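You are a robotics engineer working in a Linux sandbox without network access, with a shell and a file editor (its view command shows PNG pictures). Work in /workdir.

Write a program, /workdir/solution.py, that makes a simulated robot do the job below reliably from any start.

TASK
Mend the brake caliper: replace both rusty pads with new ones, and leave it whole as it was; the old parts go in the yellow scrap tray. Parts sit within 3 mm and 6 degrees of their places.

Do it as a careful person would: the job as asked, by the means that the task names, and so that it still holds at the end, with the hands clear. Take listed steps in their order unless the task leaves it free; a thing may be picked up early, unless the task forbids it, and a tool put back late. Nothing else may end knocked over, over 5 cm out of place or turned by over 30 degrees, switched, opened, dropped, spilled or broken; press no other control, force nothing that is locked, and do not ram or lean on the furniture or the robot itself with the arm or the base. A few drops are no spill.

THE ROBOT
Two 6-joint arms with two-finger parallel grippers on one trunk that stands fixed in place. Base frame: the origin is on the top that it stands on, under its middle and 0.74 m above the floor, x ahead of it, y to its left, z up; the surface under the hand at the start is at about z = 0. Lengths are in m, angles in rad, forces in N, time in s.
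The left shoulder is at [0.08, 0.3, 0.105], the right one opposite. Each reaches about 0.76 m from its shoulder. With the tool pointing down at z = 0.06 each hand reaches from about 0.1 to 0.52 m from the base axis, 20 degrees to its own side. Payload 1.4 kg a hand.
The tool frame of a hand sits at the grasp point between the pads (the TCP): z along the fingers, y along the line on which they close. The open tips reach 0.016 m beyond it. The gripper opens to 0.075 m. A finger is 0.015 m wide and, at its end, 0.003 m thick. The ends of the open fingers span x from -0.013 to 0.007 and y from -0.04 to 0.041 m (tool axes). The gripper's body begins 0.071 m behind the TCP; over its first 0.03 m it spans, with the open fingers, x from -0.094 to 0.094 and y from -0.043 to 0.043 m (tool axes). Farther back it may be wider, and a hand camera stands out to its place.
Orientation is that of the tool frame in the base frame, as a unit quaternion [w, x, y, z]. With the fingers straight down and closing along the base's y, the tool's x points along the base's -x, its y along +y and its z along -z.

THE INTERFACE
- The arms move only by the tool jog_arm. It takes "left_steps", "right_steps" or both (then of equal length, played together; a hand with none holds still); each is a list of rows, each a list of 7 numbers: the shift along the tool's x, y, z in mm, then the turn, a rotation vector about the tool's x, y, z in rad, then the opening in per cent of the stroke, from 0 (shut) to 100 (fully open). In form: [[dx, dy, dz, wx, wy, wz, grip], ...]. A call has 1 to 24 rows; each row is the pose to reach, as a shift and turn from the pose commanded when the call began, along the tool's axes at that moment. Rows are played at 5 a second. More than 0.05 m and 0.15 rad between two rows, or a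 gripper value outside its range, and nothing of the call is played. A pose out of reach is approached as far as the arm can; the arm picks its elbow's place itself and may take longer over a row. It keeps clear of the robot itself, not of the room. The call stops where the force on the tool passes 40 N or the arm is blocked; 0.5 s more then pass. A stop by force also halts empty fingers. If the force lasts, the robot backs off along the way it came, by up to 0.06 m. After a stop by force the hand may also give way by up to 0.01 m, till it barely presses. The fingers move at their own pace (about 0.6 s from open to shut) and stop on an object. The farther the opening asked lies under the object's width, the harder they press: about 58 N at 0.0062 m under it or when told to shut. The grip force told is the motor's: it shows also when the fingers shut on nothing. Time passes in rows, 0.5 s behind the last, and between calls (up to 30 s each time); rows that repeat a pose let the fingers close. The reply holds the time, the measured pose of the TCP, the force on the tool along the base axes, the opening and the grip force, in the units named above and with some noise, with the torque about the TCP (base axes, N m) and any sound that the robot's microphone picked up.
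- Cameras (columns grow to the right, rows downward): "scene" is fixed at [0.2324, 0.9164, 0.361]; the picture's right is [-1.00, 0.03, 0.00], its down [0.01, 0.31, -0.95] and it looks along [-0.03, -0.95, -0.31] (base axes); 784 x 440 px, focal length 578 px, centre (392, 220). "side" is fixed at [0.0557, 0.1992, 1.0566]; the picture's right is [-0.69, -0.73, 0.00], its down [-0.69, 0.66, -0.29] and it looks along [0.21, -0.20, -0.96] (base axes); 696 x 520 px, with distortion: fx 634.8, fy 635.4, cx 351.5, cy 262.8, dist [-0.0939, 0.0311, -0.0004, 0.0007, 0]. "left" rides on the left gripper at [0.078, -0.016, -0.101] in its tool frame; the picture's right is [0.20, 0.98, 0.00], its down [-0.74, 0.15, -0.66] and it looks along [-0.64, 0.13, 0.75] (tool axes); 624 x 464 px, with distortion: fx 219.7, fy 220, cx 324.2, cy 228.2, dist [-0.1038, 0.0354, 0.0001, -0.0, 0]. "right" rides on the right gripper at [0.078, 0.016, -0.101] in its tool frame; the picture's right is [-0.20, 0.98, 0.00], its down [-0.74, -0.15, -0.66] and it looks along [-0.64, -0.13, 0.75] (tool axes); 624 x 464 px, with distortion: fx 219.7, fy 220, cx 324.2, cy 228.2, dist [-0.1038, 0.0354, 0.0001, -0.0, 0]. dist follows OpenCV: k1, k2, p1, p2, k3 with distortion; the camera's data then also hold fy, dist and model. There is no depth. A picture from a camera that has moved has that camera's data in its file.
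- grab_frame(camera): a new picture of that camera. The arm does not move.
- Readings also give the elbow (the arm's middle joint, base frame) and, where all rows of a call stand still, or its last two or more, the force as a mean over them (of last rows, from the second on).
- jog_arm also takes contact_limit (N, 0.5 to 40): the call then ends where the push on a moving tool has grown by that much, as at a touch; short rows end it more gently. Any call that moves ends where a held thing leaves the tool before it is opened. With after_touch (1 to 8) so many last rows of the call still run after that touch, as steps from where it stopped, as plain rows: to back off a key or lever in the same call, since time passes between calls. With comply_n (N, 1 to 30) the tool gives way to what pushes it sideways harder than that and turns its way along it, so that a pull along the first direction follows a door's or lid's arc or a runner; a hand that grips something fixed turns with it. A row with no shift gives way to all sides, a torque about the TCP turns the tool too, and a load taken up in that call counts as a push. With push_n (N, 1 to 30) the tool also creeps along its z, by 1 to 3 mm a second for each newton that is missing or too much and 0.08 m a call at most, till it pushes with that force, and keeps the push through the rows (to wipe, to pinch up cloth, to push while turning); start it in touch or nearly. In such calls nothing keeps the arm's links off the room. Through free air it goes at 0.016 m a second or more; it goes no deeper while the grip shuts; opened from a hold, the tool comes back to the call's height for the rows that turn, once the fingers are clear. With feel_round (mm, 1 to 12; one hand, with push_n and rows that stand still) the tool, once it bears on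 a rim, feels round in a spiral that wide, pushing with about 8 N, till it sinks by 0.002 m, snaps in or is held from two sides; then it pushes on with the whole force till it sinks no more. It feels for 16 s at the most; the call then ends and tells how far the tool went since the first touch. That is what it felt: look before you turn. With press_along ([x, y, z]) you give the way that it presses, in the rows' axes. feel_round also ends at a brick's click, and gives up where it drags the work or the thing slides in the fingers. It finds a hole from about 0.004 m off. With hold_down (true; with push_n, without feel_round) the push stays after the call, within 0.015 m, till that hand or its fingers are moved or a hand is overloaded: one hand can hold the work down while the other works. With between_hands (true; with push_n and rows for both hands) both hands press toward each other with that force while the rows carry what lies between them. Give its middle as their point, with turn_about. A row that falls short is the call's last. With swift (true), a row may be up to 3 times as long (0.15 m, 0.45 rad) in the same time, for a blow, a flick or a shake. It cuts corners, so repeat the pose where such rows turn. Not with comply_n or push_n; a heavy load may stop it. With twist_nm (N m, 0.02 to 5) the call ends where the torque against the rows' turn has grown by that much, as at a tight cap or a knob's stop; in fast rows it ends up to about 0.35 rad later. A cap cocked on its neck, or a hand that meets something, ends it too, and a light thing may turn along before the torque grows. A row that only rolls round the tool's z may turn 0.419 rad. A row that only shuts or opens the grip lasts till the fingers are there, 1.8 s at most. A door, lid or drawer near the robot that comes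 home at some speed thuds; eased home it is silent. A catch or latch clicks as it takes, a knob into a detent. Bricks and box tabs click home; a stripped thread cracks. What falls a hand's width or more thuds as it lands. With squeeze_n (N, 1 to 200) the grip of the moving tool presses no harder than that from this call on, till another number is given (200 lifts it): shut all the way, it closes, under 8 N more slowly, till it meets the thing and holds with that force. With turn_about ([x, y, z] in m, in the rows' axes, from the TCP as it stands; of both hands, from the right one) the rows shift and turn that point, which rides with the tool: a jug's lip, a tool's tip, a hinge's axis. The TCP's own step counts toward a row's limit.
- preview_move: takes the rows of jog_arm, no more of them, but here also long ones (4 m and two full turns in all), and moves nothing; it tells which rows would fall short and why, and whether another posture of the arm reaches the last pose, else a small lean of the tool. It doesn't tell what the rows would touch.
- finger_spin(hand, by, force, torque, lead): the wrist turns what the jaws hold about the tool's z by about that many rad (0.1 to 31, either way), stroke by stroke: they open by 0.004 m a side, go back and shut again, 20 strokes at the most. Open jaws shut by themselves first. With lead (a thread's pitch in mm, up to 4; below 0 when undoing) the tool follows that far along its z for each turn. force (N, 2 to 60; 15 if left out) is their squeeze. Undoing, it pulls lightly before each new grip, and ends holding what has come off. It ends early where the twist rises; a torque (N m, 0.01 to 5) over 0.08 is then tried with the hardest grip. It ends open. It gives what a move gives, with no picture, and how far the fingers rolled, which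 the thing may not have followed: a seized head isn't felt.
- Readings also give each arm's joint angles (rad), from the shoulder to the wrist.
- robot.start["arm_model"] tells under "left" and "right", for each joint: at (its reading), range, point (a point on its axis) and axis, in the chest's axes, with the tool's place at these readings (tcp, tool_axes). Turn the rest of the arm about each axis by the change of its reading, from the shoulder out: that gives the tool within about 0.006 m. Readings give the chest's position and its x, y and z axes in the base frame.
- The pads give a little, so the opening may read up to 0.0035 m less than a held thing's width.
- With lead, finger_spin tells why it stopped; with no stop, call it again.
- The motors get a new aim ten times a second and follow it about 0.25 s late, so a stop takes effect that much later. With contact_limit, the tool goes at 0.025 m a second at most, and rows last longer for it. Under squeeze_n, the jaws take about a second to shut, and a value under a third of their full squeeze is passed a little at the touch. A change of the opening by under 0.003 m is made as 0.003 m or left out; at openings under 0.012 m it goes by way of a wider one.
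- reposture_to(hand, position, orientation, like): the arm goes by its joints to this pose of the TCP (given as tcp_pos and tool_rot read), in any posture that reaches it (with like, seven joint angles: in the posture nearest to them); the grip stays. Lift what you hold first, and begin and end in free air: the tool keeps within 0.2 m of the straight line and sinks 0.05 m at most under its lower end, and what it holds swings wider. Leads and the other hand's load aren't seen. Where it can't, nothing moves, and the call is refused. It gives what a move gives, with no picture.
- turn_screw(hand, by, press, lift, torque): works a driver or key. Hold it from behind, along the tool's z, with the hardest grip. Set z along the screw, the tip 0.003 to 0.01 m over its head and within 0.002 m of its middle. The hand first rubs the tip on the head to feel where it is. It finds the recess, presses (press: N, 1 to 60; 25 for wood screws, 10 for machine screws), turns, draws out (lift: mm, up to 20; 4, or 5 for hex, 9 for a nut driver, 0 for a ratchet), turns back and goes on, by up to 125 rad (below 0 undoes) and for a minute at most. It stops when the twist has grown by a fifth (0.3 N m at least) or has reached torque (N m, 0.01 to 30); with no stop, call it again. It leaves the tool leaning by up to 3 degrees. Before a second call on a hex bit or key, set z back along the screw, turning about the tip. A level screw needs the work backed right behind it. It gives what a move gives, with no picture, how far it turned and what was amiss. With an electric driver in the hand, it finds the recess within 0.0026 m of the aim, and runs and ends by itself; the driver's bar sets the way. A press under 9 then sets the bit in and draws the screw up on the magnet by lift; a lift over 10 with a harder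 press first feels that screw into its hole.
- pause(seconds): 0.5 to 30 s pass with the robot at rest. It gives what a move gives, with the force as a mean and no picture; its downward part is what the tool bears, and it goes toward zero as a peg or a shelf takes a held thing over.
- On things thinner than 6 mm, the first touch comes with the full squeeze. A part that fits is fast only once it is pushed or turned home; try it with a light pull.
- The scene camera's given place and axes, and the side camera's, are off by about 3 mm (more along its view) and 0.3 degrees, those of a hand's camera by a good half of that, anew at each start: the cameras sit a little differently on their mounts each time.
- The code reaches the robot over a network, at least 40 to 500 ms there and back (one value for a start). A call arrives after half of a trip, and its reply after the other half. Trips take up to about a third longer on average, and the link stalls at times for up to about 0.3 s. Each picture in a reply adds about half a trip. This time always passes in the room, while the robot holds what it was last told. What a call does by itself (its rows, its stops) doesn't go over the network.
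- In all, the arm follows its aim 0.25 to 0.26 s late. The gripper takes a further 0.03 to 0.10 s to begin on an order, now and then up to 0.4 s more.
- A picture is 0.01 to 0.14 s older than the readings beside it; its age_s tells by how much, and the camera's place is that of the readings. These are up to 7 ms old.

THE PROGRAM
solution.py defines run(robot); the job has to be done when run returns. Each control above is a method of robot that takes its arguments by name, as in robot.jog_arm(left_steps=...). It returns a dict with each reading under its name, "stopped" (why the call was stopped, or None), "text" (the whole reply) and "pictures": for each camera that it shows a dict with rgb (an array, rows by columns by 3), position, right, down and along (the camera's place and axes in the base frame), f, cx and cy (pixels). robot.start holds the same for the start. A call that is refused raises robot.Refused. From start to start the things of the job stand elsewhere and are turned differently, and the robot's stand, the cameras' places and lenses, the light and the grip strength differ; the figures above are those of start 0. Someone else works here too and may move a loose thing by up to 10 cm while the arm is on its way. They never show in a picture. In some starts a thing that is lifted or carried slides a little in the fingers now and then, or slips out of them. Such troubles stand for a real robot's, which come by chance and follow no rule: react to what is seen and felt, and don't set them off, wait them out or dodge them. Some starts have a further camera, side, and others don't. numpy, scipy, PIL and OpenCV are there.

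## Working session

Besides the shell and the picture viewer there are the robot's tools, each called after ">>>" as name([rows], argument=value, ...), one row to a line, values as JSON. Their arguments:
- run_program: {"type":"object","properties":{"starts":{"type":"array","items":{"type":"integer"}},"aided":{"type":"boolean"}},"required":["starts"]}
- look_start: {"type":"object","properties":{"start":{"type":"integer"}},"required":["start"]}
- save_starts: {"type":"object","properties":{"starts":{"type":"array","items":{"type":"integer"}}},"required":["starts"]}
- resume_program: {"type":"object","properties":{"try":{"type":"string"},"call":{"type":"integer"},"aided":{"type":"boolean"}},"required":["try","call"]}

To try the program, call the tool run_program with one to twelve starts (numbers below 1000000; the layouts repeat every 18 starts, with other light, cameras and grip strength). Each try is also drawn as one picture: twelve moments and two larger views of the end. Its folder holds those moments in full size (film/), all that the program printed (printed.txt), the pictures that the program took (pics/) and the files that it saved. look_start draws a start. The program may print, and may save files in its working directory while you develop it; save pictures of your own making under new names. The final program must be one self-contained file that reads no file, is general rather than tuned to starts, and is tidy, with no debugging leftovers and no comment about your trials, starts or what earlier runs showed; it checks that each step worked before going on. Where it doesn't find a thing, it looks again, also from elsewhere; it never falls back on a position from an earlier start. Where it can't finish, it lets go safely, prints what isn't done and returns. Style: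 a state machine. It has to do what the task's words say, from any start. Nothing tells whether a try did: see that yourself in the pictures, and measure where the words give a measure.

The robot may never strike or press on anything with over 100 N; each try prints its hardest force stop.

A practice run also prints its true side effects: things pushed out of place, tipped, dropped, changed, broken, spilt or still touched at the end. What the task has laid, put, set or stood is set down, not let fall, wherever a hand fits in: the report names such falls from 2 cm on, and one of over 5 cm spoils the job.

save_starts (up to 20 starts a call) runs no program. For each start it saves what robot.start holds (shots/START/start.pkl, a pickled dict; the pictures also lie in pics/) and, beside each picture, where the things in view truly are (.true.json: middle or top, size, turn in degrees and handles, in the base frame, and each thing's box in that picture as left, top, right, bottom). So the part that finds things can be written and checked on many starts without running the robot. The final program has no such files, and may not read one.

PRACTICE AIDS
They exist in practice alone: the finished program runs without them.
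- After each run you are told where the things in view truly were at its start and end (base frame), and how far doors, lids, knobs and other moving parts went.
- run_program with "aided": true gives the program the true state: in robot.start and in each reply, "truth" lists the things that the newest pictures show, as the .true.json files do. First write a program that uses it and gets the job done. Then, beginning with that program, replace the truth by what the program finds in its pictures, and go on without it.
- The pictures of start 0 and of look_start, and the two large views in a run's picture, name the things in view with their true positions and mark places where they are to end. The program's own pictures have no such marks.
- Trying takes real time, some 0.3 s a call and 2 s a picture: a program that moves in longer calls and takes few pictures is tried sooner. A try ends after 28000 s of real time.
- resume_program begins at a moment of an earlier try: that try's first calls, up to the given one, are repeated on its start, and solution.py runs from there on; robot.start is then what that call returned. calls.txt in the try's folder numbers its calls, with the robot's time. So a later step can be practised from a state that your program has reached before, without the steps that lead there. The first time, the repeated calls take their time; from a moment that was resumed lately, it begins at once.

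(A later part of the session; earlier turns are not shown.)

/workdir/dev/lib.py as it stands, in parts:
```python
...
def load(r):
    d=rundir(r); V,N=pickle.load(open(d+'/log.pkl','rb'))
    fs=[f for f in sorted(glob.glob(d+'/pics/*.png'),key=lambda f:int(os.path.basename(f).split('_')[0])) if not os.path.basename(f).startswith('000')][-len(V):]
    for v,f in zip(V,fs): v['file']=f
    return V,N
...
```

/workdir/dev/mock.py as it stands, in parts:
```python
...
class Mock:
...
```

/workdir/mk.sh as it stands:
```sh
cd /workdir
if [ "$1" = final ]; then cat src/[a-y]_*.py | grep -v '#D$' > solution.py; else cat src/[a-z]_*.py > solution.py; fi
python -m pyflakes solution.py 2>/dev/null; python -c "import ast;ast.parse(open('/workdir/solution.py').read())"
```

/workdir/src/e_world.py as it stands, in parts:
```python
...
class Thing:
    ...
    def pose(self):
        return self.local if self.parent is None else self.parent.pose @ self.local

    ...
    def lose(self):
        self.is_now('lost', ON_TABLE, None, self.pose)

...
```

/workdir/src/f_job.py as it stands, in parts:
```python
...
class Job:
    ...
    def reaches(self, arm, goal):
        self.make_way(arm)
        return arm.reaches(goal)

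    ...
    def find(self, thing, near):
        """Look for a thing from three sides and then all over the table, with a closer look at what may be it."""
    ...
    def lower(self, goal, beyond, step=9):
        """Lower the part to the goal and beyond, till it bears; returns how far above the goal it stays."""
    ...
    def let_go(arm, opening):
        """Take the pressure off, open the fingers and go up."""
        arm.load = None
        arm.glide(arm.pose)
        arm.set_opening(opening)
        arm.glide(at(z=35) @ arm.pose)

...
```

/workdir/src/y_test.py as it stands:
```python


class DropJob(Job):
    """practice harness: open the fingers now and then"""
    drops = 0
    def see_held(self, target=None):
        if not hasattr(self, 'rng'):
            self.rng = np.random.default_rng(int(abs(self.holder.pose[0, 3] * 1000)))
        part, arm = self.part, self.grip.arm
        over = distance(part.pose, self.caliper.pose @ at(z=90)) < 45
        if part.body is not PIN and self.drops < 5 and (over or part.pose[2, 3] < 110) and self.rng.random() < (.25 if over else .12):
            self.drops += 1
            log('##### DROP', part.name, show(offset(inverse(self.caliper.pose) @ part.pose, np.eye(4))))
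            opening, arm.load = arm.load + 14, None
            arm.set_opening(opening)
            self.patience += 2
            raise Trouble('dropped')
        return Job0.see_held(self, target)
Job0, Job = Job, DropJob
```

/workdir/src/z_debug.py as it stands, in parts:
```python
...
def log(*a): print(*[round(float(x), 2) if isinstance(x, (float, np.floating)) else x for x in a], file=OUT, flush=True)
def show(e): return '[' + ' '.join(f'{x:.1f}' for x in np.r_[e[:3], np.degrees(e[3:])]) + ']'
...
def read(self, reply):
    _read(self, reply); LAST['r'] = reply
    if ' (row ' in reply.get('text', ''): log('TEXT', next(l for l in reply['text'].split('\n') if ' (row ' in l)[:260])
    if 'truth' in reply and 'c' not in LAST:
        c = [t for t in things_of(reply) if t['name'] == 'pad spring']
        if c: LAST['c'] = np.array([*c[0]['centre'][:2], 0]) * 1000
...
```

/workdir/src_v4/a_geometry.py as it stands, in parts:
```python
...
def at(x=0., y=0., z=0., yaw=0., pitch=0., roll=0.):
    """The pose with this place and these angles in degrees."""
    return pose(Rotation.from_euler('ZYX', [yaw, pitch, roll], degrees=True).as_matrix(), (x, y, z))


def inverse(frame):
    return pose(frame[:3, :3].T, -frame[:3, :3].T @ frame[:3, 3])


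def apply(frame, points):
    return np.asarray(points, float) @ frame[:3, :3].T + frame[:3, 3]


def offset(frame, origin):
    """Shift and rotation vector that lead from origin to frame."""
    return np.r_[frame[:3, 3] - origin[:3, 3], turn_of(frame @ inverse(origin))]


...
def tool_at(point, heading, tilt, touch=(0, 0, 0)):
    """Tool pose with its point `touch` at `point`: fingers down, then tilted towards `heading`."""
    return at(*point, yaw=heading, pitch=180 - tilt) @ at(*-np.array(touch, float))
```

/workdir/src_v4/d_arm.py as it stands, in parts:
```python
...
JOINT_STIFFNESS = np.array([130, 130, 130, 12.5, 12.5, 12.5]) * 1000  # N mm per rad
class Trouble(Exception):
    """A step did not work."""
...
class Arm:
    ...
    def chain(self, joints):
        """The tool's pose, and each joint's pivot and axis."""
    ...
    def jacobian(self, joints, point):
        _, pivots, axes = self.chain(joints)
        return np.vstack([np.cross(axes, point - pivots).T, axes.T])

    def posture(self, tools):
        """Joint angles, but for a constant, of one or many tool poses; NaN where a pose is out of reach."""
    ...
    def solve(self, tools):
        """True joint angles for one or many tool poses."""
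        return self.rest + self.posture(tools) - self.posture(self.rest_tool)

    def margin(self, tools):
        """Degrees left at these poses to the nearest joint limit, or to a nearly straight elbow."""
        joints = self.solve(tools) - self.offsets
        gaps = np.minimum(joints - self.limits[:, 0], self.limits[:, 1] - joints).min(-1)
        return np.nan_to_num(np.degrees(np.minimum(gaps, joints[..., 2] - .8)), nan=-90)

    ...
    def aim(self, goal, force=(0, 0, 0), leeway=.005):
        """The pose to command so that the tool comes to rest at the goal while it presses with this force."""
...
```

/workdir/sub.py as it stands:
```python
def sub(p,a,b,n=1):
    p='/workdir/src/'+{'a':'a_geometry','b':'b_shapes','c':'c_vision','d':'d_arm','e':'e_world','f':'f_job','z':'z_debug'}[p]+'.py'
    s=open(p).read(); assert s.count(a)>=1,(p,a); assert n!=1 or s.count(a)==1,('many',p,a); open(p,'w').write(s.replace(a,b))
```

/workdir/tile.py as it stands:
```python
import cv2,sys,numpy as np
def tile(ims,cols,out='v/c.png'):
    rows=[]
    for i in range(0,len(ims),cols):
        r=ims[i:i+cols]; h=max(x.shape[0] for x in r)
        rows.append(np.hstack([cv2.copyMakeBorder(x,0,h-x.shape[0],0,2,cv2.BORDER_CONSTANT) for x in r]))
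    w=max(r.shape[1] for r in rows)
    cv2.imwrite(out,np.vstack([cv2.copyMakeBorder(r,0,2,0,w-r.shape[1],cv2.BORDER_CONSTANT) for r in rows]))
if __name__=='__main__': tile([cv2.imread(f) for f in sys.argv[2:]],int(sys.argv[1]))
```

```bash
cd /workdir && cat dev/mock.py dev/m1.py; cat dev/lib.py
```

```text
# offline stand-in for the robot: ideal arms, pictures rendered from the program's own shapes. Finds logic errors only.
exec(open('/workdir/dev/lib.py').read().replace('"OUT = sys.stdout"','"OUT = open(\'/tmp/mock_%d.txt\' % os.getpid(), \'w\')"'))
RGB={RED:(190,45,40),BLUE:(55,95,165),YELLOW:(215,190,65),RUST:(135,78,42),STEEL:(200,200,196),DARK:(62,62,60),TABLE:(165,134,104),LINING:(105,94,78),WORN:(52,40,30),HAND:(55,55,53),MIRROR:(190,190,186)}
RGB=np.array([RGB[k] for k in range(11)],np.float32)
class Mock:
    class Refused(Exception): pass
    def __init__(s,k,events=()):
        s.start=pickle.load(open(f'/workdir/shots/{k%18}/start.pkl','rb')); s.events=list(events); s.calls=0; s.clock=0; s.pics=0
        c,h,psi,_,_=pickle.load(open('/workdir/dev/lay.pkl','rb'))[k%18]
        C=s.C=at(*np.array(c)*1000); H=at(*np.array(h)*1000,yaw=psi)
        s.T={'caliper':[CALIPER,C],'tray':[TRAY,at(-40,255)@C],'holder':[HOLDER,H],'spring':[SPRING,C@SPRING_SEAT]}
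        for d in SIGNS: s.T.update({f'pin{d}':[PIN,C@PIN_SEATS[d]],f'old{d}':[OLD_PAD,C@PAD_SEATS[d]],f'new{d}':[NEW_PAD,H@HOLDER_SEATS[d]]})
        s.arms={n:Arm(s,n,Belief()) for n in ('left','right')}; s.held={}; s.R={k:v for k,v in s.start.items()}
        for n,a in s.arms.items(): a.tool=a.command=a.reading; a.view=View(s.start['pictures'][n]); a.R=a.view.rays(np.stack(np.meshgrid(np.arange(624),np.arange(464)),-1))
    def reply(s,stop=None,heard=None):
        r=dict(s.R,stopped=stop,heard=heard,clock=round(s.clock,1),text='')
        for n,a in s.arms.items():
            q=Rotation.from_matrix(a.tool[:3,:3]).as_quat(); J=np.zeros(7); J[a.used]=a.solve(a.tool)
            r.update({n+'_tcp_pos':a.tool[:3,3]/1000,n+'_tool_rot':[q[3],*q[:3]],n+'_joint angles':J,n+'_grip_width':a.width/1000})
        return r
    def floor(s,name,F):
        B=s.T[name][0]; m=apply(F,B.middle); l=apply(inverse(s.C),m); low=apply(F,B.corners)[:,2].min()
        if abs(l[0])<25 and abs(l[1])<20: return (81.5 if B is SPRING else 30)-low
        t=apply(inverse(s.T['tray'][1]),m); h=apply(inverse(s.T['holder'][1]),m)
        return (4 if abs(t[0])<80 and abs(t[1])<100 else 10 if abs(h[0])<70 and abs(h[1])<45 else 0)-low
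    def settle(s,name):
        B,F=s.T[name]
        if B is PIN: return
        if B is not SPRING and F[2,2]<.9:
            up=F[2,0]>0; m=apply(F,B.middle); yaw=np.degrees(np.arctan2(F[1,1],F[0,1]))-90
            F=at(m[0],m[1],0,yaw=yaw,pitch=-90 if up else 90)@at(*-B.middle)
        s.T[name][1]=at(z=s.floor(name,F))@F
    def jog_arm(s,left_steps=None,right_steps=None,**o):
        n='left' if left_steps else 'right'; a=s.arms[n]; rows=left_steps or right_steps; s.calls+=1; base=a.command; heard=None
        assert 1<=len(rows)<=24; s.clock+=.2*len(rows)+.8
        for row in rows:
            T=base@pose(rotation(row[3:6]),row[:3]); assert distance(T,a.command)<50 and angle(T,a.command)<8.6,'row'; a.command=T
            if a.margin(T)<-25: print('far',n,a.margin(T))
            if n in s.held:
                name,rel=s.held[n]
                if name[:3]=='pin':
                    d=int(name[3:]); x=(inverse(s.C@PIN_SEATS[d])@T@rel)[0,3]
                    if x>0: heard='snap'
                    T=s.C@PIN_SEATS[d]@at(x=min(x,0))@inverse(rel)
                else: T=at(z=max(0,s.floor(name,T@rel)))@T
                s.T[name][1]=T@rel
            a.tool=T; w=row[6]*.75
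            for e in list(s.events):
                if e[0](s):
                    s.events.remove(e); was=n in s.held; e[1](s)
                    if was and n not in s.held: a.width=0; a.command=a.tool; return s.reply('the held thing left the tool')
            if n in s.held and w>a.width: s.settle(s.held.pop(n)[0])
            if n not in s.held:
                if w<1 and a.width>1:
                    for name,(B,F) in s.T.items():
                        if name in('caliper','tray','holder'): continue
                        ys=np.arange(-a.width/2,a.width/2,.25); P=np.array([(x,y,z) for y in ys for x in (-5,-2,1,4) for z in np.arange(2,15.1,.5)])
                        L=apply(inverse(F)@T,P); ins=(np.maximum.reduceat(B.planes[:,:3]@L.T+B.planes[:,3:],B.first)<0).any(0)
                        if ins.any(): y=P[ins,1]; w=np.ptp(y)+.25; s.T[name][1]=F=T@at(y=-(y.max()+y.min())/2)@inverse(T)@F; s.held[n]=(name,inverse(T)@F); break
                a.width=w
        return s.reply(None,heard)
    def preview_move(s,**k):
        assert len(list(k.values())[0])<=24; return dict(text='every row is in reach')
    def grab_frame(s,camera):
        a=s.arms[camera]; cam=a.tool@a.mount; s.pics+=1
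        sc=a.own_parts()+[(B,inverse(cam)@F) for B,F in s.T.values()]
        R=a.R.reshape(464,624,3)[:340].reshape(-1,3)
        d,m,f=cast(sc,R); shade=np.ones(len(f))
        for i,(B,F) in enumerate(sc):
            k=(f>=0)&(f//OWN_FACES==i); N=B.planes[f[k]%OWN_FACES,:3]@(cam@F)[:3,:3].T; shade[k]=.78+.25*N@[-.4,.3,.85]
        im=np.full((464,624,3),50,np.float32); im[:340]=(RGB[m]*shade[:,None]).reshape(340,624,3)
        im=np.clip(cv2.GaussianBlur(im,(0,0),.7)+np.random.randn(464,624,3)*1.5,0,255).astype(np.uint8)
        if os.environ.get('PICS'): cv2.imwrite(f'/tmp/m_{s.pics-1}.png',im[...,::-1])
        return dict(pictures={camera:dict(s.start['pictures'][camera],rgb=im)})
    def report(s):
        for n,(B,F) in s.T.items():
            if n[:3] in('pin','new','spr'):
                seat=SPRING_SEAT if n=='spring' else (PIN_SEATS if n[0]=='p' else PAD_SEATS)[int(n[3:])]
                e=offset(inverse(s.C)@F,seat); print(n,round(np.linalg.norm(e[:3]),1),round(np.degrees(np.linalg.norm(e[3:]))),end='; ')
            if n[:3]=='old': print(n,apply(inverse(s.T['tray'][1])@F,B.middle).round(),end='; ')
        print(s.calls,'calls',s.pics,'pics',round(s.clock),OUT.name)
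def holding(name,z=0,side=None): return lambda s: any(h[0]==name and side in(None,n) for n,h in s.held.items()) and s.T[name][1][2,3]>z
def drop(name,F):
    def f(s): s.held={n:h for n,h in s.held.items() if h[0]!=name}; s.T[name][1]=F(s); s.settle(name)
    return f
def move(names,M):
    def f(s):
        c=at(*s.T[names[0]][1][:3,3])
        for n in names: s.T[n][1]=c@M@inverse(c)@s.T[n][1]
    return f
def save(end=True): pass
exec(open('/workdir/dev/mock.py').read())
for k in sys.argv[1:]:
    m=Mock(int(k)); run(m); print(k,end=': '); m.report()
import os, sys, glob, json
sys.path.insert(0,'/workdir')
from tile import tile
exec(''.join(open(f).read() for f in sorted(glob.glob('/workdir/src/[a-z]_*.py'))).replace("OUT = open('out.txt', 'w')","OUT = sys.stdout"),globals())
def rundir(r): return sorted(glob.glob(f'/workdir/runs/{r}*'))[-1]
def load(r):
    d=rundir(r); V,N=pickle.load(open(d+'/log.pkl','rb'))
    fs=[f for f in sorted(glob.glob(d+'/pics/*.png'),key=lambda f:int(os.path.basename(f).split('_')[0])) if not os.path.basename(f).startswith('000')][-len(V):]
    for v,f in zip(V,fs): v['file']=f
    return V,N
def view_of(v):
    j=json.load(open(v['file'][:-4]+'.json')); j['rgb']=cv2.imread(v['file'])[...,::-1].copy(); return View(j)
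def overlay(view,scene,others=(),box=None,scale=3,pad=25):
    im=cv2.resize((view.image[...,::-1]*255).astype(np.uint8),None,fx=scale,fy=scale,interpolation=cv2.INTER_CUBIC); allp=[]
    for n,(b,T) in enumerate(scene):
        e=visible_edges(view,b,T,list(others)); allp.append(np.clip(view.project(apply(T,b.corners)),0,view.size))
        if e is None: continue
        for p in (e[1]+.5)*scale-.5: cv2.circle(im,(int(round(p[0]*16)),int(round(p[1]*16))),14,[(0,255,0),(255,0,255),(255,255,0),(0,255,255),(0,0,255)][n%5],-1,cv2.LINE_AA,4)
    if box is None:
        p=np.vstack(allp); box=np.r_[np.maximum(p.min(0)-pad,0),p.max(0)+pad].astype(int)
    return im[box[1]*scale:box[3]*scale,box[0]*scale:box[2]*scale]
```

```bash
cd /workdir && grep -n -E "TROUBLE|^==|^bare|^spot|^stopover|preview|RESYNC|TEXT" runs/025_start14/out.txt | awk -F: '$1>430 && $1<560' | cut -c1-220; tail -5 runs/025_start14/calls.txt | cut -c1-300
```

```text
450:== take new pad -1 479.8
451:stopover left 10.81 9.92 1 9.92 68.01
458:== set_down new pad -1 521.6
459:spot [170.  10.] -45.0 0.0
461:bare 0.23 1.0
462:spot [140. -20.] 60.0 0.0
464:bare 0.26 0.96
465:spot [170. -80.] 105.0 0.0
467:bare 0.23 0.94
468:spot [200. -50.] 15.0 0.0
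470:bare 0.24 0.93
471:spot [140. -50.] 120.0 0.0
472:TROUBLE the left hand cannot reach a place [([-152, -105, 50], -76.0, 90), ([22, -219, 43], -80.0, 0)]
473:== regroup new pad -1 544.2
474:== set_down new pad -1 544.2
475:spot [ 200. -110.] 105.0 0.0
476:TROUBLE the left hand cannot reach a place [([-152, -105, 50], -76.0, 90), ([22, -219, 43], -80.0, 0)]
477:== regroup new pad -1 544.2
478:== unload new pad -1 544.2
479:stopover left 25 9.92 1 9.92 109.44
480:== set_down new pad -1 544.2
481:spot [200. -80.] 90.0 0.0
482:TROUBLE the left hand cannot reach a place [([-152, -105, 50], -76.0, 90), ([22, -219, 43], -80.0, 0)]
483:== regroup new pad -1 544.2
484:== unload new pad -1 544.2
485:stopover left 25 9.92 1 9.92 109.44
486:== set_down new pad -1 544.2
487:spot [200. -80.] 90.0 0.0
488:TROUBLE the left hand cannot reach a place [([-152, -105, 50], -76.0, 90), ([22, -219, 43], -80.0, 0)]
489:== regroup new pad -1 544.2
490:== unload new pad -1 544.2
491:stopover left 25 9.92 1 9.92 109.44
492:== set_down new pad -1 544.2
493:spot [200. -80.] 90.0 0.0
494:TROUBLE the left hand cannot reach a place [([-152, -105, 50], -76.0, 90), ([22, -219, 43], -80.0, 0)]
495:== regroup new pad -1 544.2
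496:== unload new pad -1 544.2
497:stopover left 25 9.92 1 9.92 109.44
498:== set_down new pad -1 544.2
499:spot [200. -80.] 90.0 0.0
500:TROUBLE the left hand cannot reach a place [([-152, -105, 50], -76.0, 90), ([22, -219, 43], -80.0, 0)]
501:== regroup new pad -1 544.2
502:== unload new pad -1 544.2
503:stopover left 25 9.92 1 9.92 109.44
504:== set_down new pad -1 544.2
505:spot [200. -80.] 90.0 0.0
506:TROUBLE the left hand cannot reach a place [([-152, -105, 50], -76.0, 90), ([22, -219, 43], -80.0, 0)]
507:== regroup new pad -1 544.2
508:== unload new pad -1 544.2
509:stopover left 25 9.92 1 9.92 109.44
510:== set_down new pad -1 544.2
511:spot [200. -80.] 90.0 0.0
512:TROUBLE the left hand cannot reach a place [([-152, -105, 50], -76.0, 90), ([22, -219, 43], -80.0, 0)]
513:== regroup new pad -1 544.2
514:== unload new pad -1 544.2
515:stopover left 25 9.92 1 9.92 109.44
516:== set_down new pad -1 544.2
517:spot [200. -80.] 90.0 0.0
518:TROUBLE the left hand cannot reach a place [([-152, -105, 50], -76.0, 90), ([22, -219, 43], -80.0, 0)]
519:== regroup new pad -1 544.2
520:== unload new pad -1 544.2
521:stopover left 25 9.92 1 9.92 109.44
522:== set_down new pad -1 544.2
523:spot [200. -80.] 90.0 0.0
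524:TROUBLE the left hand cannot reach a place [([-152, -105, 50], -76.0, 90), ([22, -219, 43], -80.0, 0)]
525:== regroup new pad -1 544.2
526:== unload new pad -1 544.2
527:stopover left 25 9.92 1 9.92 109.44
528:== set_down new pad -1 544.2
529:spot [200. -80.] 90.0 0.0
530:TROUBLE the left hand cannot reach a place [([-152, -105, 50], -76.0, 90), ([22, -219, 43], -80.0, 0)]
531:== regroup new pad -1 544.2
532:== unload new pad -1 544.2
533:stopover left 25 9.92 1 9.92 109.44
534:== set_down new pad -1 544.2
535:spot [200. -80.] 90.0 0.0
536:TROUBLE the left hand cannot reach a place [([-152, -105, 50], -76.0, 90), ([22, -219, 43], -80.0, 0)]
537:== regroup new pad -1 544.2
538:== unload new pad -1 544.2
539:stopover left 25 9.92 1 9.92 109.44
540:== set_down new pad -1 544.2
541:spot [200. -80.] 90.0 0.0
542:TROUBLE the left hand cannot reach a place [([-152, -105, 50], -76.0, 90), ([22, -219, 43], -80.0, 0)]
543:== regroup new pad -1 544.2
544:== unload new pad -1 544.2
545:stopover left 25 9.92 1 9.92 109.44
546:== set_down new pad -1 544.2
547:spot [200. -80.] 90.0 0.0
548:TROUBLE the left hand cannot reach a place [([-152, -105, 50], -76.0, 90), ([22, -219, 43], -80.0, 0)]
549:== regroup new pad -1 544.2
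550:== unload new pad -1 544.2
551:stopover left 25 9.92 1 9.92 109.44
552:== set_down new pad -1 544.2
553:spot [200. -80.] 90.0 0.0
554:TROUBLE the left hand cannot reach a place [([-152, -105, 50], -76.0, 90), ([22, -219, 43], -80.0, 0)]
555:== regroup new pad -1 544.2
556:== unload new pad -1 544.2
557:stopover left 25 9.92 1 9.92 109.44
558:== set_down new pad -1 544.2
559:spot [200. -80.] 90.0 0.0
399 572.2 s preview_move
400 573.5 s preview_move
401 575.0 s preview_move
402 576.4 s preview_move
403 577.8 s preview_move
```

```bash
cd /workdir && for d in runs/0{1,2}*; do [ -f $d/out.txt ] && { r=$(grep -B40 -E "TROUBLE something slipped" $d/out.txt | grep -E "^==|TROUBLE something" | grep -B1 "TROUBLE" | grep -v '^--' | cut -c1-150 | tr '\n' ' '); [ -n "$r" ] && echo "$d $r"; }; done
```

```text
runs/014_start4 == take old pad -1 108.2 TROUBLE something slipped out of the left hand [([-14, -1, 63], -90.0, 0), ([14, 0, 63], 90.0, 0)] 
runs/017_start3 == take new pad -1 232.3 TROUBLE something slipped out of the left hand [([-130, -82, 33], -15.0, 0), ([89, -250, 43], -79.0, 0)] == take new pad 1 313.2 TROUBLE something slipped out of the right hand [([-14, 0, 63], -90.0, 0), ([88, -249, 43], -78.0, 0)] 
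runs/017_start6 == take new pad 1 295.0 TROUBLE something slipped out of the left hand [([-14, 0, 63], -90.0, 0), ([13, -195, 33], 149.0, 0)] == seat_spring spring 0 387.8 TROUBLE something slipped out of the left hand [([-225, 62, 6], 40.0, 0)] 
runs/018_start10 == seat_pad new pad 1 318.7 TROUBLE something slipped out of the left hand [([-14, 1, 63], -90.0, 0), ([48, -125, 14], 168.0, 81)] 
runs/020_start14 == seat_pad new pad 1 312.1 TROUBLE something slipped out of the left hand [([-14, 1, 63], -90.0, 0), ([-81, -204, 21], -75.0, 66)] 
runs/020_start15 == seat_spring spring 0 361.7 TROUBLE something slipped out of the left hand [([-159, -63, 6], -95.0, 0)] 
runs/020_start17 == take old pad 1 152.6 TROUBLE something slipped out of the left hand [([-30, 204, 12], -14.0, 90), ([14, 1, 63], 90.0, 0)] == set_down new pad 1 364.3 TROUBLE something slipped out of the right hand [([-14, 1, 63], -90.0, 0), ([-165, -44, 8], 159.0, 90)] 
runs/023_start5 == set_down new pad -1 532.5 TROUBLE something slipped out of the right hand [([-66, -236, 43], -94.0, 0), ([-206, -84, 32], -146.0, 83)] == seat_pad new pad -1 966.4 TROUBLE something slipped out of the left hand [([-66, -236, 43], -94.0, 0), ([-265, 52, 33], -37.0, 1)] 
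runs/025_start14 == set_down new pad -1 383.4 TROUBLE something slipped out of the right hand [([-219, -109, 21], 139.0, 83), ([22, -219, 43], -80.0, 0)] 
```

```bash
cd /workdir && cp -r src src_v5 && python - <<'E'
from sub import sub
sub('d','''        """Joint angles, but for a constant, of one or many tool poses; NaN where a pose is out of reach."""''','''        """Joint angles, but for a constant, that bring the tool to one or many poses, or as near as it gets."""''')
sub('d','bend = np.arccos(np.where(abs(cosine) <= 1, cosine, np.nan))','bend = np.arccos(cosine.clip(-1, .97))')
sub('d','return np.nan_to_num(np.degrees(np.minimum(gaps, joints[..., 2] - .8)), nan=-90)','return np.degrees(np.minimum(gaps, joints[..., 2] - .8))')
sub('d','''        if np.isnan(joints).any():
            raise Trouble(f'the {self.side} hand cannot reach a place')
''','')
sub('d','''        if np.isnan(first + last).any():
            raise Trouble(f'the {self.side} hand cannot reach a place')
''','')
sub('d','''        """Whether the robot's own body leaves the way to a goal free."""
''','''        """Whether a goal is within reach, and the robot's own body leaves the way to it free."""
        if self.margin(goal) < -2:
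            return False
''')
sub('f','if arm.margin(tool) > -2 and self.reaches(arm, tool):','if self.reaches(arm, tool):')
sub('e','return len(free) > .3 * len(points) and','return len(free) > .15 * len(points) and')
sub('f','''        """Go on with the first step that is still to do; but a second trouble in one hold ends that hold."""
        if self.part and self.part.place == 'held' and self.patience <= max(self.patience_at_grasp - 2, 0):
            return self.unload
''','''        """Go on with the first step that is still to do; but repeated trouble in one hold ends that hold."""
        if self.part and self.part.place == 'held' and self.patience <= max(self.patience_at_grasp - 2, 0):
            return self.unload if self.patience > self.patience_at_grasp - 4 else self.put_down_here
''')
sub('f','''    def withdraw(self):''','''    def put_down_here(self):
        """Where no spot will do, lower the part onto whatever is under it."""
        part = self.part
        self.lower(at(z=-apply(part.pose, part.body.corners)[:, 2].min()) @ part.pose, 14, 12)
        part.lose()
        self.let_go(self.grip.arm, self.grip.opening)
        return self.choose

    def withdraw(self):''')
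E
python - <<'E'
exec(open('/workdir/dev/mock.py').read())
m=Mock(14); a=m.arms['left']
print(a.rest, a.posture(a.rest_tool))
for p in ((208,-55,175),(500,-300,175),(208,-55,100)):
    T=tool_at(p,0,0); print(a.margin(T), a.solve(T), a.aim(T)[:3,3])
E
```

```text
[0.   0.43 1.33 1.37 1.57 0.01] [ 0.   -1.14  1.09  1.61 -0.    0.01]
-9.666941592850966 [1.07 0.6  0.84 1.7  1.57 1.07] [227.93 -91.82 174.97]
-18.017739324511094 [0.89 1.06 0.49 1.6  1.57 0.89] [335.81 -96.48  59.1 ]
10.333006345942518 [1.07 0.52 1.26 1.36 1.57 1.07] [208. -55. 100.]
```

```bash
cd /workdir && python - <<'E'
exec(open('/workdir/dev/mock.py').read())
m=Mock(14); a=m.arms['left']
V,N=pickle.load(open('/workdir/runs/025_start14/log.pkl','rb'))
for v in V[-5:]:
    T=v['camera']@inverse(v['mount']); print(T[:3,3],T[:3,2],a.margin(T))
    for h in (135,175):
        S=at(z=h-T[2,3])@T; print('   ',h,a.margin(S),a.solve(S),a.aim(S)[:3,3])
E
```

```text
[191.64  19.36  48.79] [-0.05 -0.03 -1.  ] 10.039595843284648
    135 10.039595843284648 [ 1.24  0.07  1.71  1.35  1.52 -1.88] [191.63  19.35 135.  ]
    175 1.464464336498363 [ 1.24  0.09  1.53  1.51  1.52 -1.88] [191.63  19.35 175.  ]
[178.99   1.09  68.66] [-0.01 -0.01 -1.  ] 23.33237924167701
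    135 8.470604850870771 [ 1.31  0.26  1.49  1.39  1.56 -1.05] [178.99   1.09 135.  ]
    175 -1.1157566757064186 [ 1.31  0.29  1.3   1.56  1.56 -1.05] [180.53  -4.61 174.56]
[145.36 -10.72  73.12] [-0.    0.01 -1.  ] 20.602269860568207
    135 6.703289343281229 [1.22 0.33 1.4  1.42 1.57 0.69] [145.35 -10.72 135.  ]
    175 -3.1062990307101197 [1.22 0.36 1.2  1.59 1.57 0.69] [150.31 -24.1  173.29]
[165.93 -69.65  72.03] [-0.02  0.   -1.  ] 17.895488902113883
    135 3.4787870172489623 [1.17 0.47 1.2  1.48 1.56 1.43] [165.93 -69.65 135.  ]
    175 -7.213435654012451 [1.17 0.52 0.97 1.66 1.56 1.43] [178.13 -98.53 175.97]
[211.59 -49.27  70.34] [-0.01  0.05 -1.  ] 9.85092303696785
    135 -6.811252743096473 [ 1.18  0.72  0.82  1.65  1.58 -0.13] [222.99 -76.83 129.98]
    175 -20.348742138018128 [ 1.18  0.81  0.49  1.89  1.58 -0.13] [ 243.44 -126.26  167.72]
```

```bash
cd /workdir && grep -n "def aim" -A8 src/d_arm.py && python - <<'E'
from sub import sub
sub('d','''        """The pose to command so that the tool comes to rest at the goal while it presses with this force."""
        joints = self.solve(goal)
        wind_up = np.asarray(force) @ self.jacobian(joints, goal[:3, 3])[:3] / JOINT_STIFFNESS
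        joints = joints - self.offsets + wind_up
        return self.chain(np.clip(joints, self.limits[:, 0] + leeway, self.limits[:, 1] - leeway))[0]
''','''        """The pose to command so that the tool comes to rest at the goal while it presses with this force.

        Where a joint is at its limit, the tool leans but keeps its place.
        """
        low, high = (self.limits + (leeway, -leeway)).T + self.offsets
        asked = goal
        for _ in range(5):
            joints = self.solve(asked).clip(low, high)
            asked = at(*(goal - self.chain(joints)[0])[:3, 3]) @ asked
        wind_up = np.asarray(force) @ self.jacobian(joints, goal[:3, 3])[:3] / JOINT_STIFFNESS
        return self.chain((joints + wind_up).clip(low, high) - self.offsets)[0]
''')
E
python - <<'E'
exec(open('/workdir/dev/mock.py').read())
m=Mock(14); a=m.arms['left']
V,N=pickle.load(open('/workdir/runs/025_start14/log.pkl','rb'))
for v in V[-3:]:
    T=v['camera']@inverse(v['mount']); print(T[:3,3],T[:3,2],a.margin(T), show(offset(a.aim(T),T)))
    for h in (135,175):
        S=at(z=h-T[2,3])@T; t=time.time(); A=a.aim(S,leeway=.05); print('   ',h,a.margin(S),show(offset(A,S)),a.margin(A),time.time()-t)
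E
```

```text
154:    def aim(self, goal, force=(0, 0, 0), leeway=.005):
155-        """The pose to command so that the tool comes to rest at the goal while it presses with this force."""
156-        joints = self.solve(goal)
157-        wind_up = np.asarray(force) @ self.jacobian(joints, goal[:3, 3])[:3] / JOINT_STIFFNESS
158-        joints = joints - self.offsets + wind_up
159-        return self.chain(np.clip(joints, self.limits[:, 0] + leeway, self.limits[:, 1] - leeway))[0]
160-
161-    def rows(self, targets):
162-        """The rows for these poses; their turns run on past half a turn without a jump."""
[145.36 -10.72  73.12] [-0.    0.01 -1.  ] 20.602269860568207 [0.0 0.0 0.0 0.0 0.0 -0.0]
    135 6.703289343281229 [0.0 0.0 -0.0 0.0 0.0 -0.0] 6.703001113783529 0.002137422561645508
    175 -3.1062990307101197 [0.0 -0.1 -0.0 -4.5 -1.7 -0.0] 2.864569102352515 0.0020835399627685547
[165.93 -69.65  72.03] [-0.02  0.   -1.  ] 17.895488902113883 [0.0 -0.0 0.0 0.0 0.0 0.0]
    135 3.4787870172489623 [-0.0 0.0 -0.0 0.0 0.0 0.0] 3.478299447511223 0.0018510818481445312
    175 -7.213435654012451 [1.3 -3.2 0.3 -6.1 -2.6 -0.0] 2.864205801465645 0.0017879009246826172
[211.59 -49.27  70.34] [-0.01  0.05 -1.  ] 9.85092303696785 [0.0 -0.0 -0.0 -0.0 0.0 0.0]
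    135 -6.811252743096473 [2.1 -5.1 -0.7 -5.7 -2.4 -0.0] 2.8649195618654524 0.001821756362915039
    175 -20.348742138018128 [5.9 -14.2 -0.2 -13.0 -5.4 -0.0] 2.864928082902374 0.0017669200897216797
```

```bash
cd /workdir && mv src/y_test.py dev/y_test.py && sh mk.sh && grep -c DropJob solution.py; (timeout 500 python dev/m1.py 14 9 > /tmp/m1a.txt 2>&1 &) ; timeout 500 python dev/m1.py 0 5 2>&1 | tail; sleep 20; cat /tmp/m1a.txt
```

```text
0
Both pads are replaced, and the caliper is whole again.
0: spring 0.2 0; pin-1 0.0 0; old-1 [ 18. -52.  12.]; new-1 0.1 0; pin1 0.0 0; old1 [20. 46. 12.]; new1 0.4 0; 249 calls 67 pics 378 /tmp/mock_8640.txt
Both pads are replaced, and the caliper is whole again.
5: spring 0.1 180; pin-1 0.0 0; old-1 [-20. -45.  12.]; new-1 0.1 0; pin1 0.0 0; old1 [20. 46. 12.]; new1 0.4 0; 278 calls 75 pics 438 /tmp/mock_8640.txt
Both pads are replaced, and the caliper is whole again.
14: spring 0.1 0; pin-1 0.0 0; old-1 [  0. -45.  12.]; new-1 0.1 0; pin1 0.0 0; old1 [20. 46. 12.]; new1 0.5 0; 269 calls 74 pics 410 /tmp/mock_8639.txt
Both pads are replaced, and the caliper is whole again.
9: spring 0.0 0; pin-1 0.0 0; old-1 [ 17. -51.  12.]; new-1 0.1 0; pin1 0.0 0; old1 [17. 52. 12.]; new1 0.3 0; 266 calls 73 pics 410 /tmp/mock_8639.txt
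```

```bash
cd /workdir && python - <<'E'
from sub import sub
sub('f','''        if part is self.spring and not in_caliper and part.pose[:2, 1] @ (self.left.pivots[0] - part.pose[:3, 3])[:2] < 0:
            part.local = part.local @ at(yaw=180)

''','')
sub('f','''        thing = self.part if self.part.place == 'lost' else self.part.parent
        self.find(thing, thing.pose[:2, 3] if thing.left_at is None else thing.left_at)
''','''        """Find the part at hand, or what it stands in. The spring is taken to be as little turned as can be."""
        thing = self.part if self.part.place == 'lost' else self.part.parent
        before = thing.pose
        self.find(thing, before[:2, 3] if thing.left_at is None else thing.left_at)
        if thing is self.spring and thing.parent is None and before[:2, 0] @ thing.pose[:2, 0] < 0:
            thing.local = thing.local @ at(yaw=180)
''')
E
sh mk.sh; (timeout 550 python dev/m1.py 1 2 3 4 > /tmp/m1a.txt 2>&1 &) ; timeout 550 python dev/m1.py 5 6 7 8 2>&1 | tail; sleep 25; cat /tmp/m1a.txt
```

```text
Both pads are replaced, and the caliper is whole again.
5: spring 0.1 0; pin-1 0.0 0; old-1 [-20. -45.  12.]; new-1 0.2 0; pin1 0.0 0; old1 [ 0. 46. 12.]; new1 0.4 0; 252 calls 69 pics 395 /tmp/mock_8673.txt
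Both pads are replaced, and the caliper is whole again.
6: spring 0.1 0; pin-1 0.0 0; old-1 [ 20. -45.  12.]; new-1 0.1 0; pin1 0.0 0; old1 [ 0. 46. 12.]; new1 0.3 0; 248 calls 68 pics 377 /tmp/mock_8673.txt
Both pads are replaced, and the caliper is whole again.
7: spring 0.1 0; pin-1 0.0 0; old-1 [-20. -45.  12.]; new-1 0.1 0; pin1 0.0 0; old1 [ 0. 46. 12.]; new1 0.3 0; 249 calls 69 pics 389 /tmp/mock_8673.txt
Both pads are replaced, and the caliper is whole again.
8: spring 0.1 0; pin-1 0.0 0; old-1 [ 18. -52.  12.]; new-1 0.1 0; pin1 0.0 0; old1 [20. 46. 12.]; new1 0.4 0; 249 calls 68 pics 383 /tmp/mock_8673.txt
Both pads are replaced, and the caliper is whole again.
1: spring 0.1 0; pin-1 0.0 0; old-1 [  0. -45.  12.]; new-1 0.2 0; pin1 0.0 0; old1 [20. 46. 12.]; new1 0.3 0; 254 calls 69 pics 395 /tmp/mock_8672.txt
Both pads are replaced, and the caliper is whole again.
2: spring 0.2 0; pin-1 0.0 0; old-1 [ 20. -45.  12.]; new-1 0.1 0; pin1 0.0 0; old1 [ 0. 46. 12.]; new1 0.4 0; 274 calls 75 pics 430 /tmp/mock_8672.txt
Both pads are replaced, and the caliper is whole again.
3: spring 0.6 1; pin-1 0.0 0; old-1 [ 20. -45.  12.]; new-1 0.2 0; pin1 0.0 0; old1 [21. 45. 12.]; new1 0.3 0; 276 calls 75 pics 435 /tmp/mock_8672.txt
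Both pads are replaced, and the caliper is whole again.
4: spring 0.1 0; pin-1 0.0 0; old-1 [ 18. -52.  12.]; new-1 0.2 0; pin1 0.0 0; old1 [20. 45. 12.]; new1 0.3 0; 250 calls 68 pics 387 /tmp/mock_8672.txt
```

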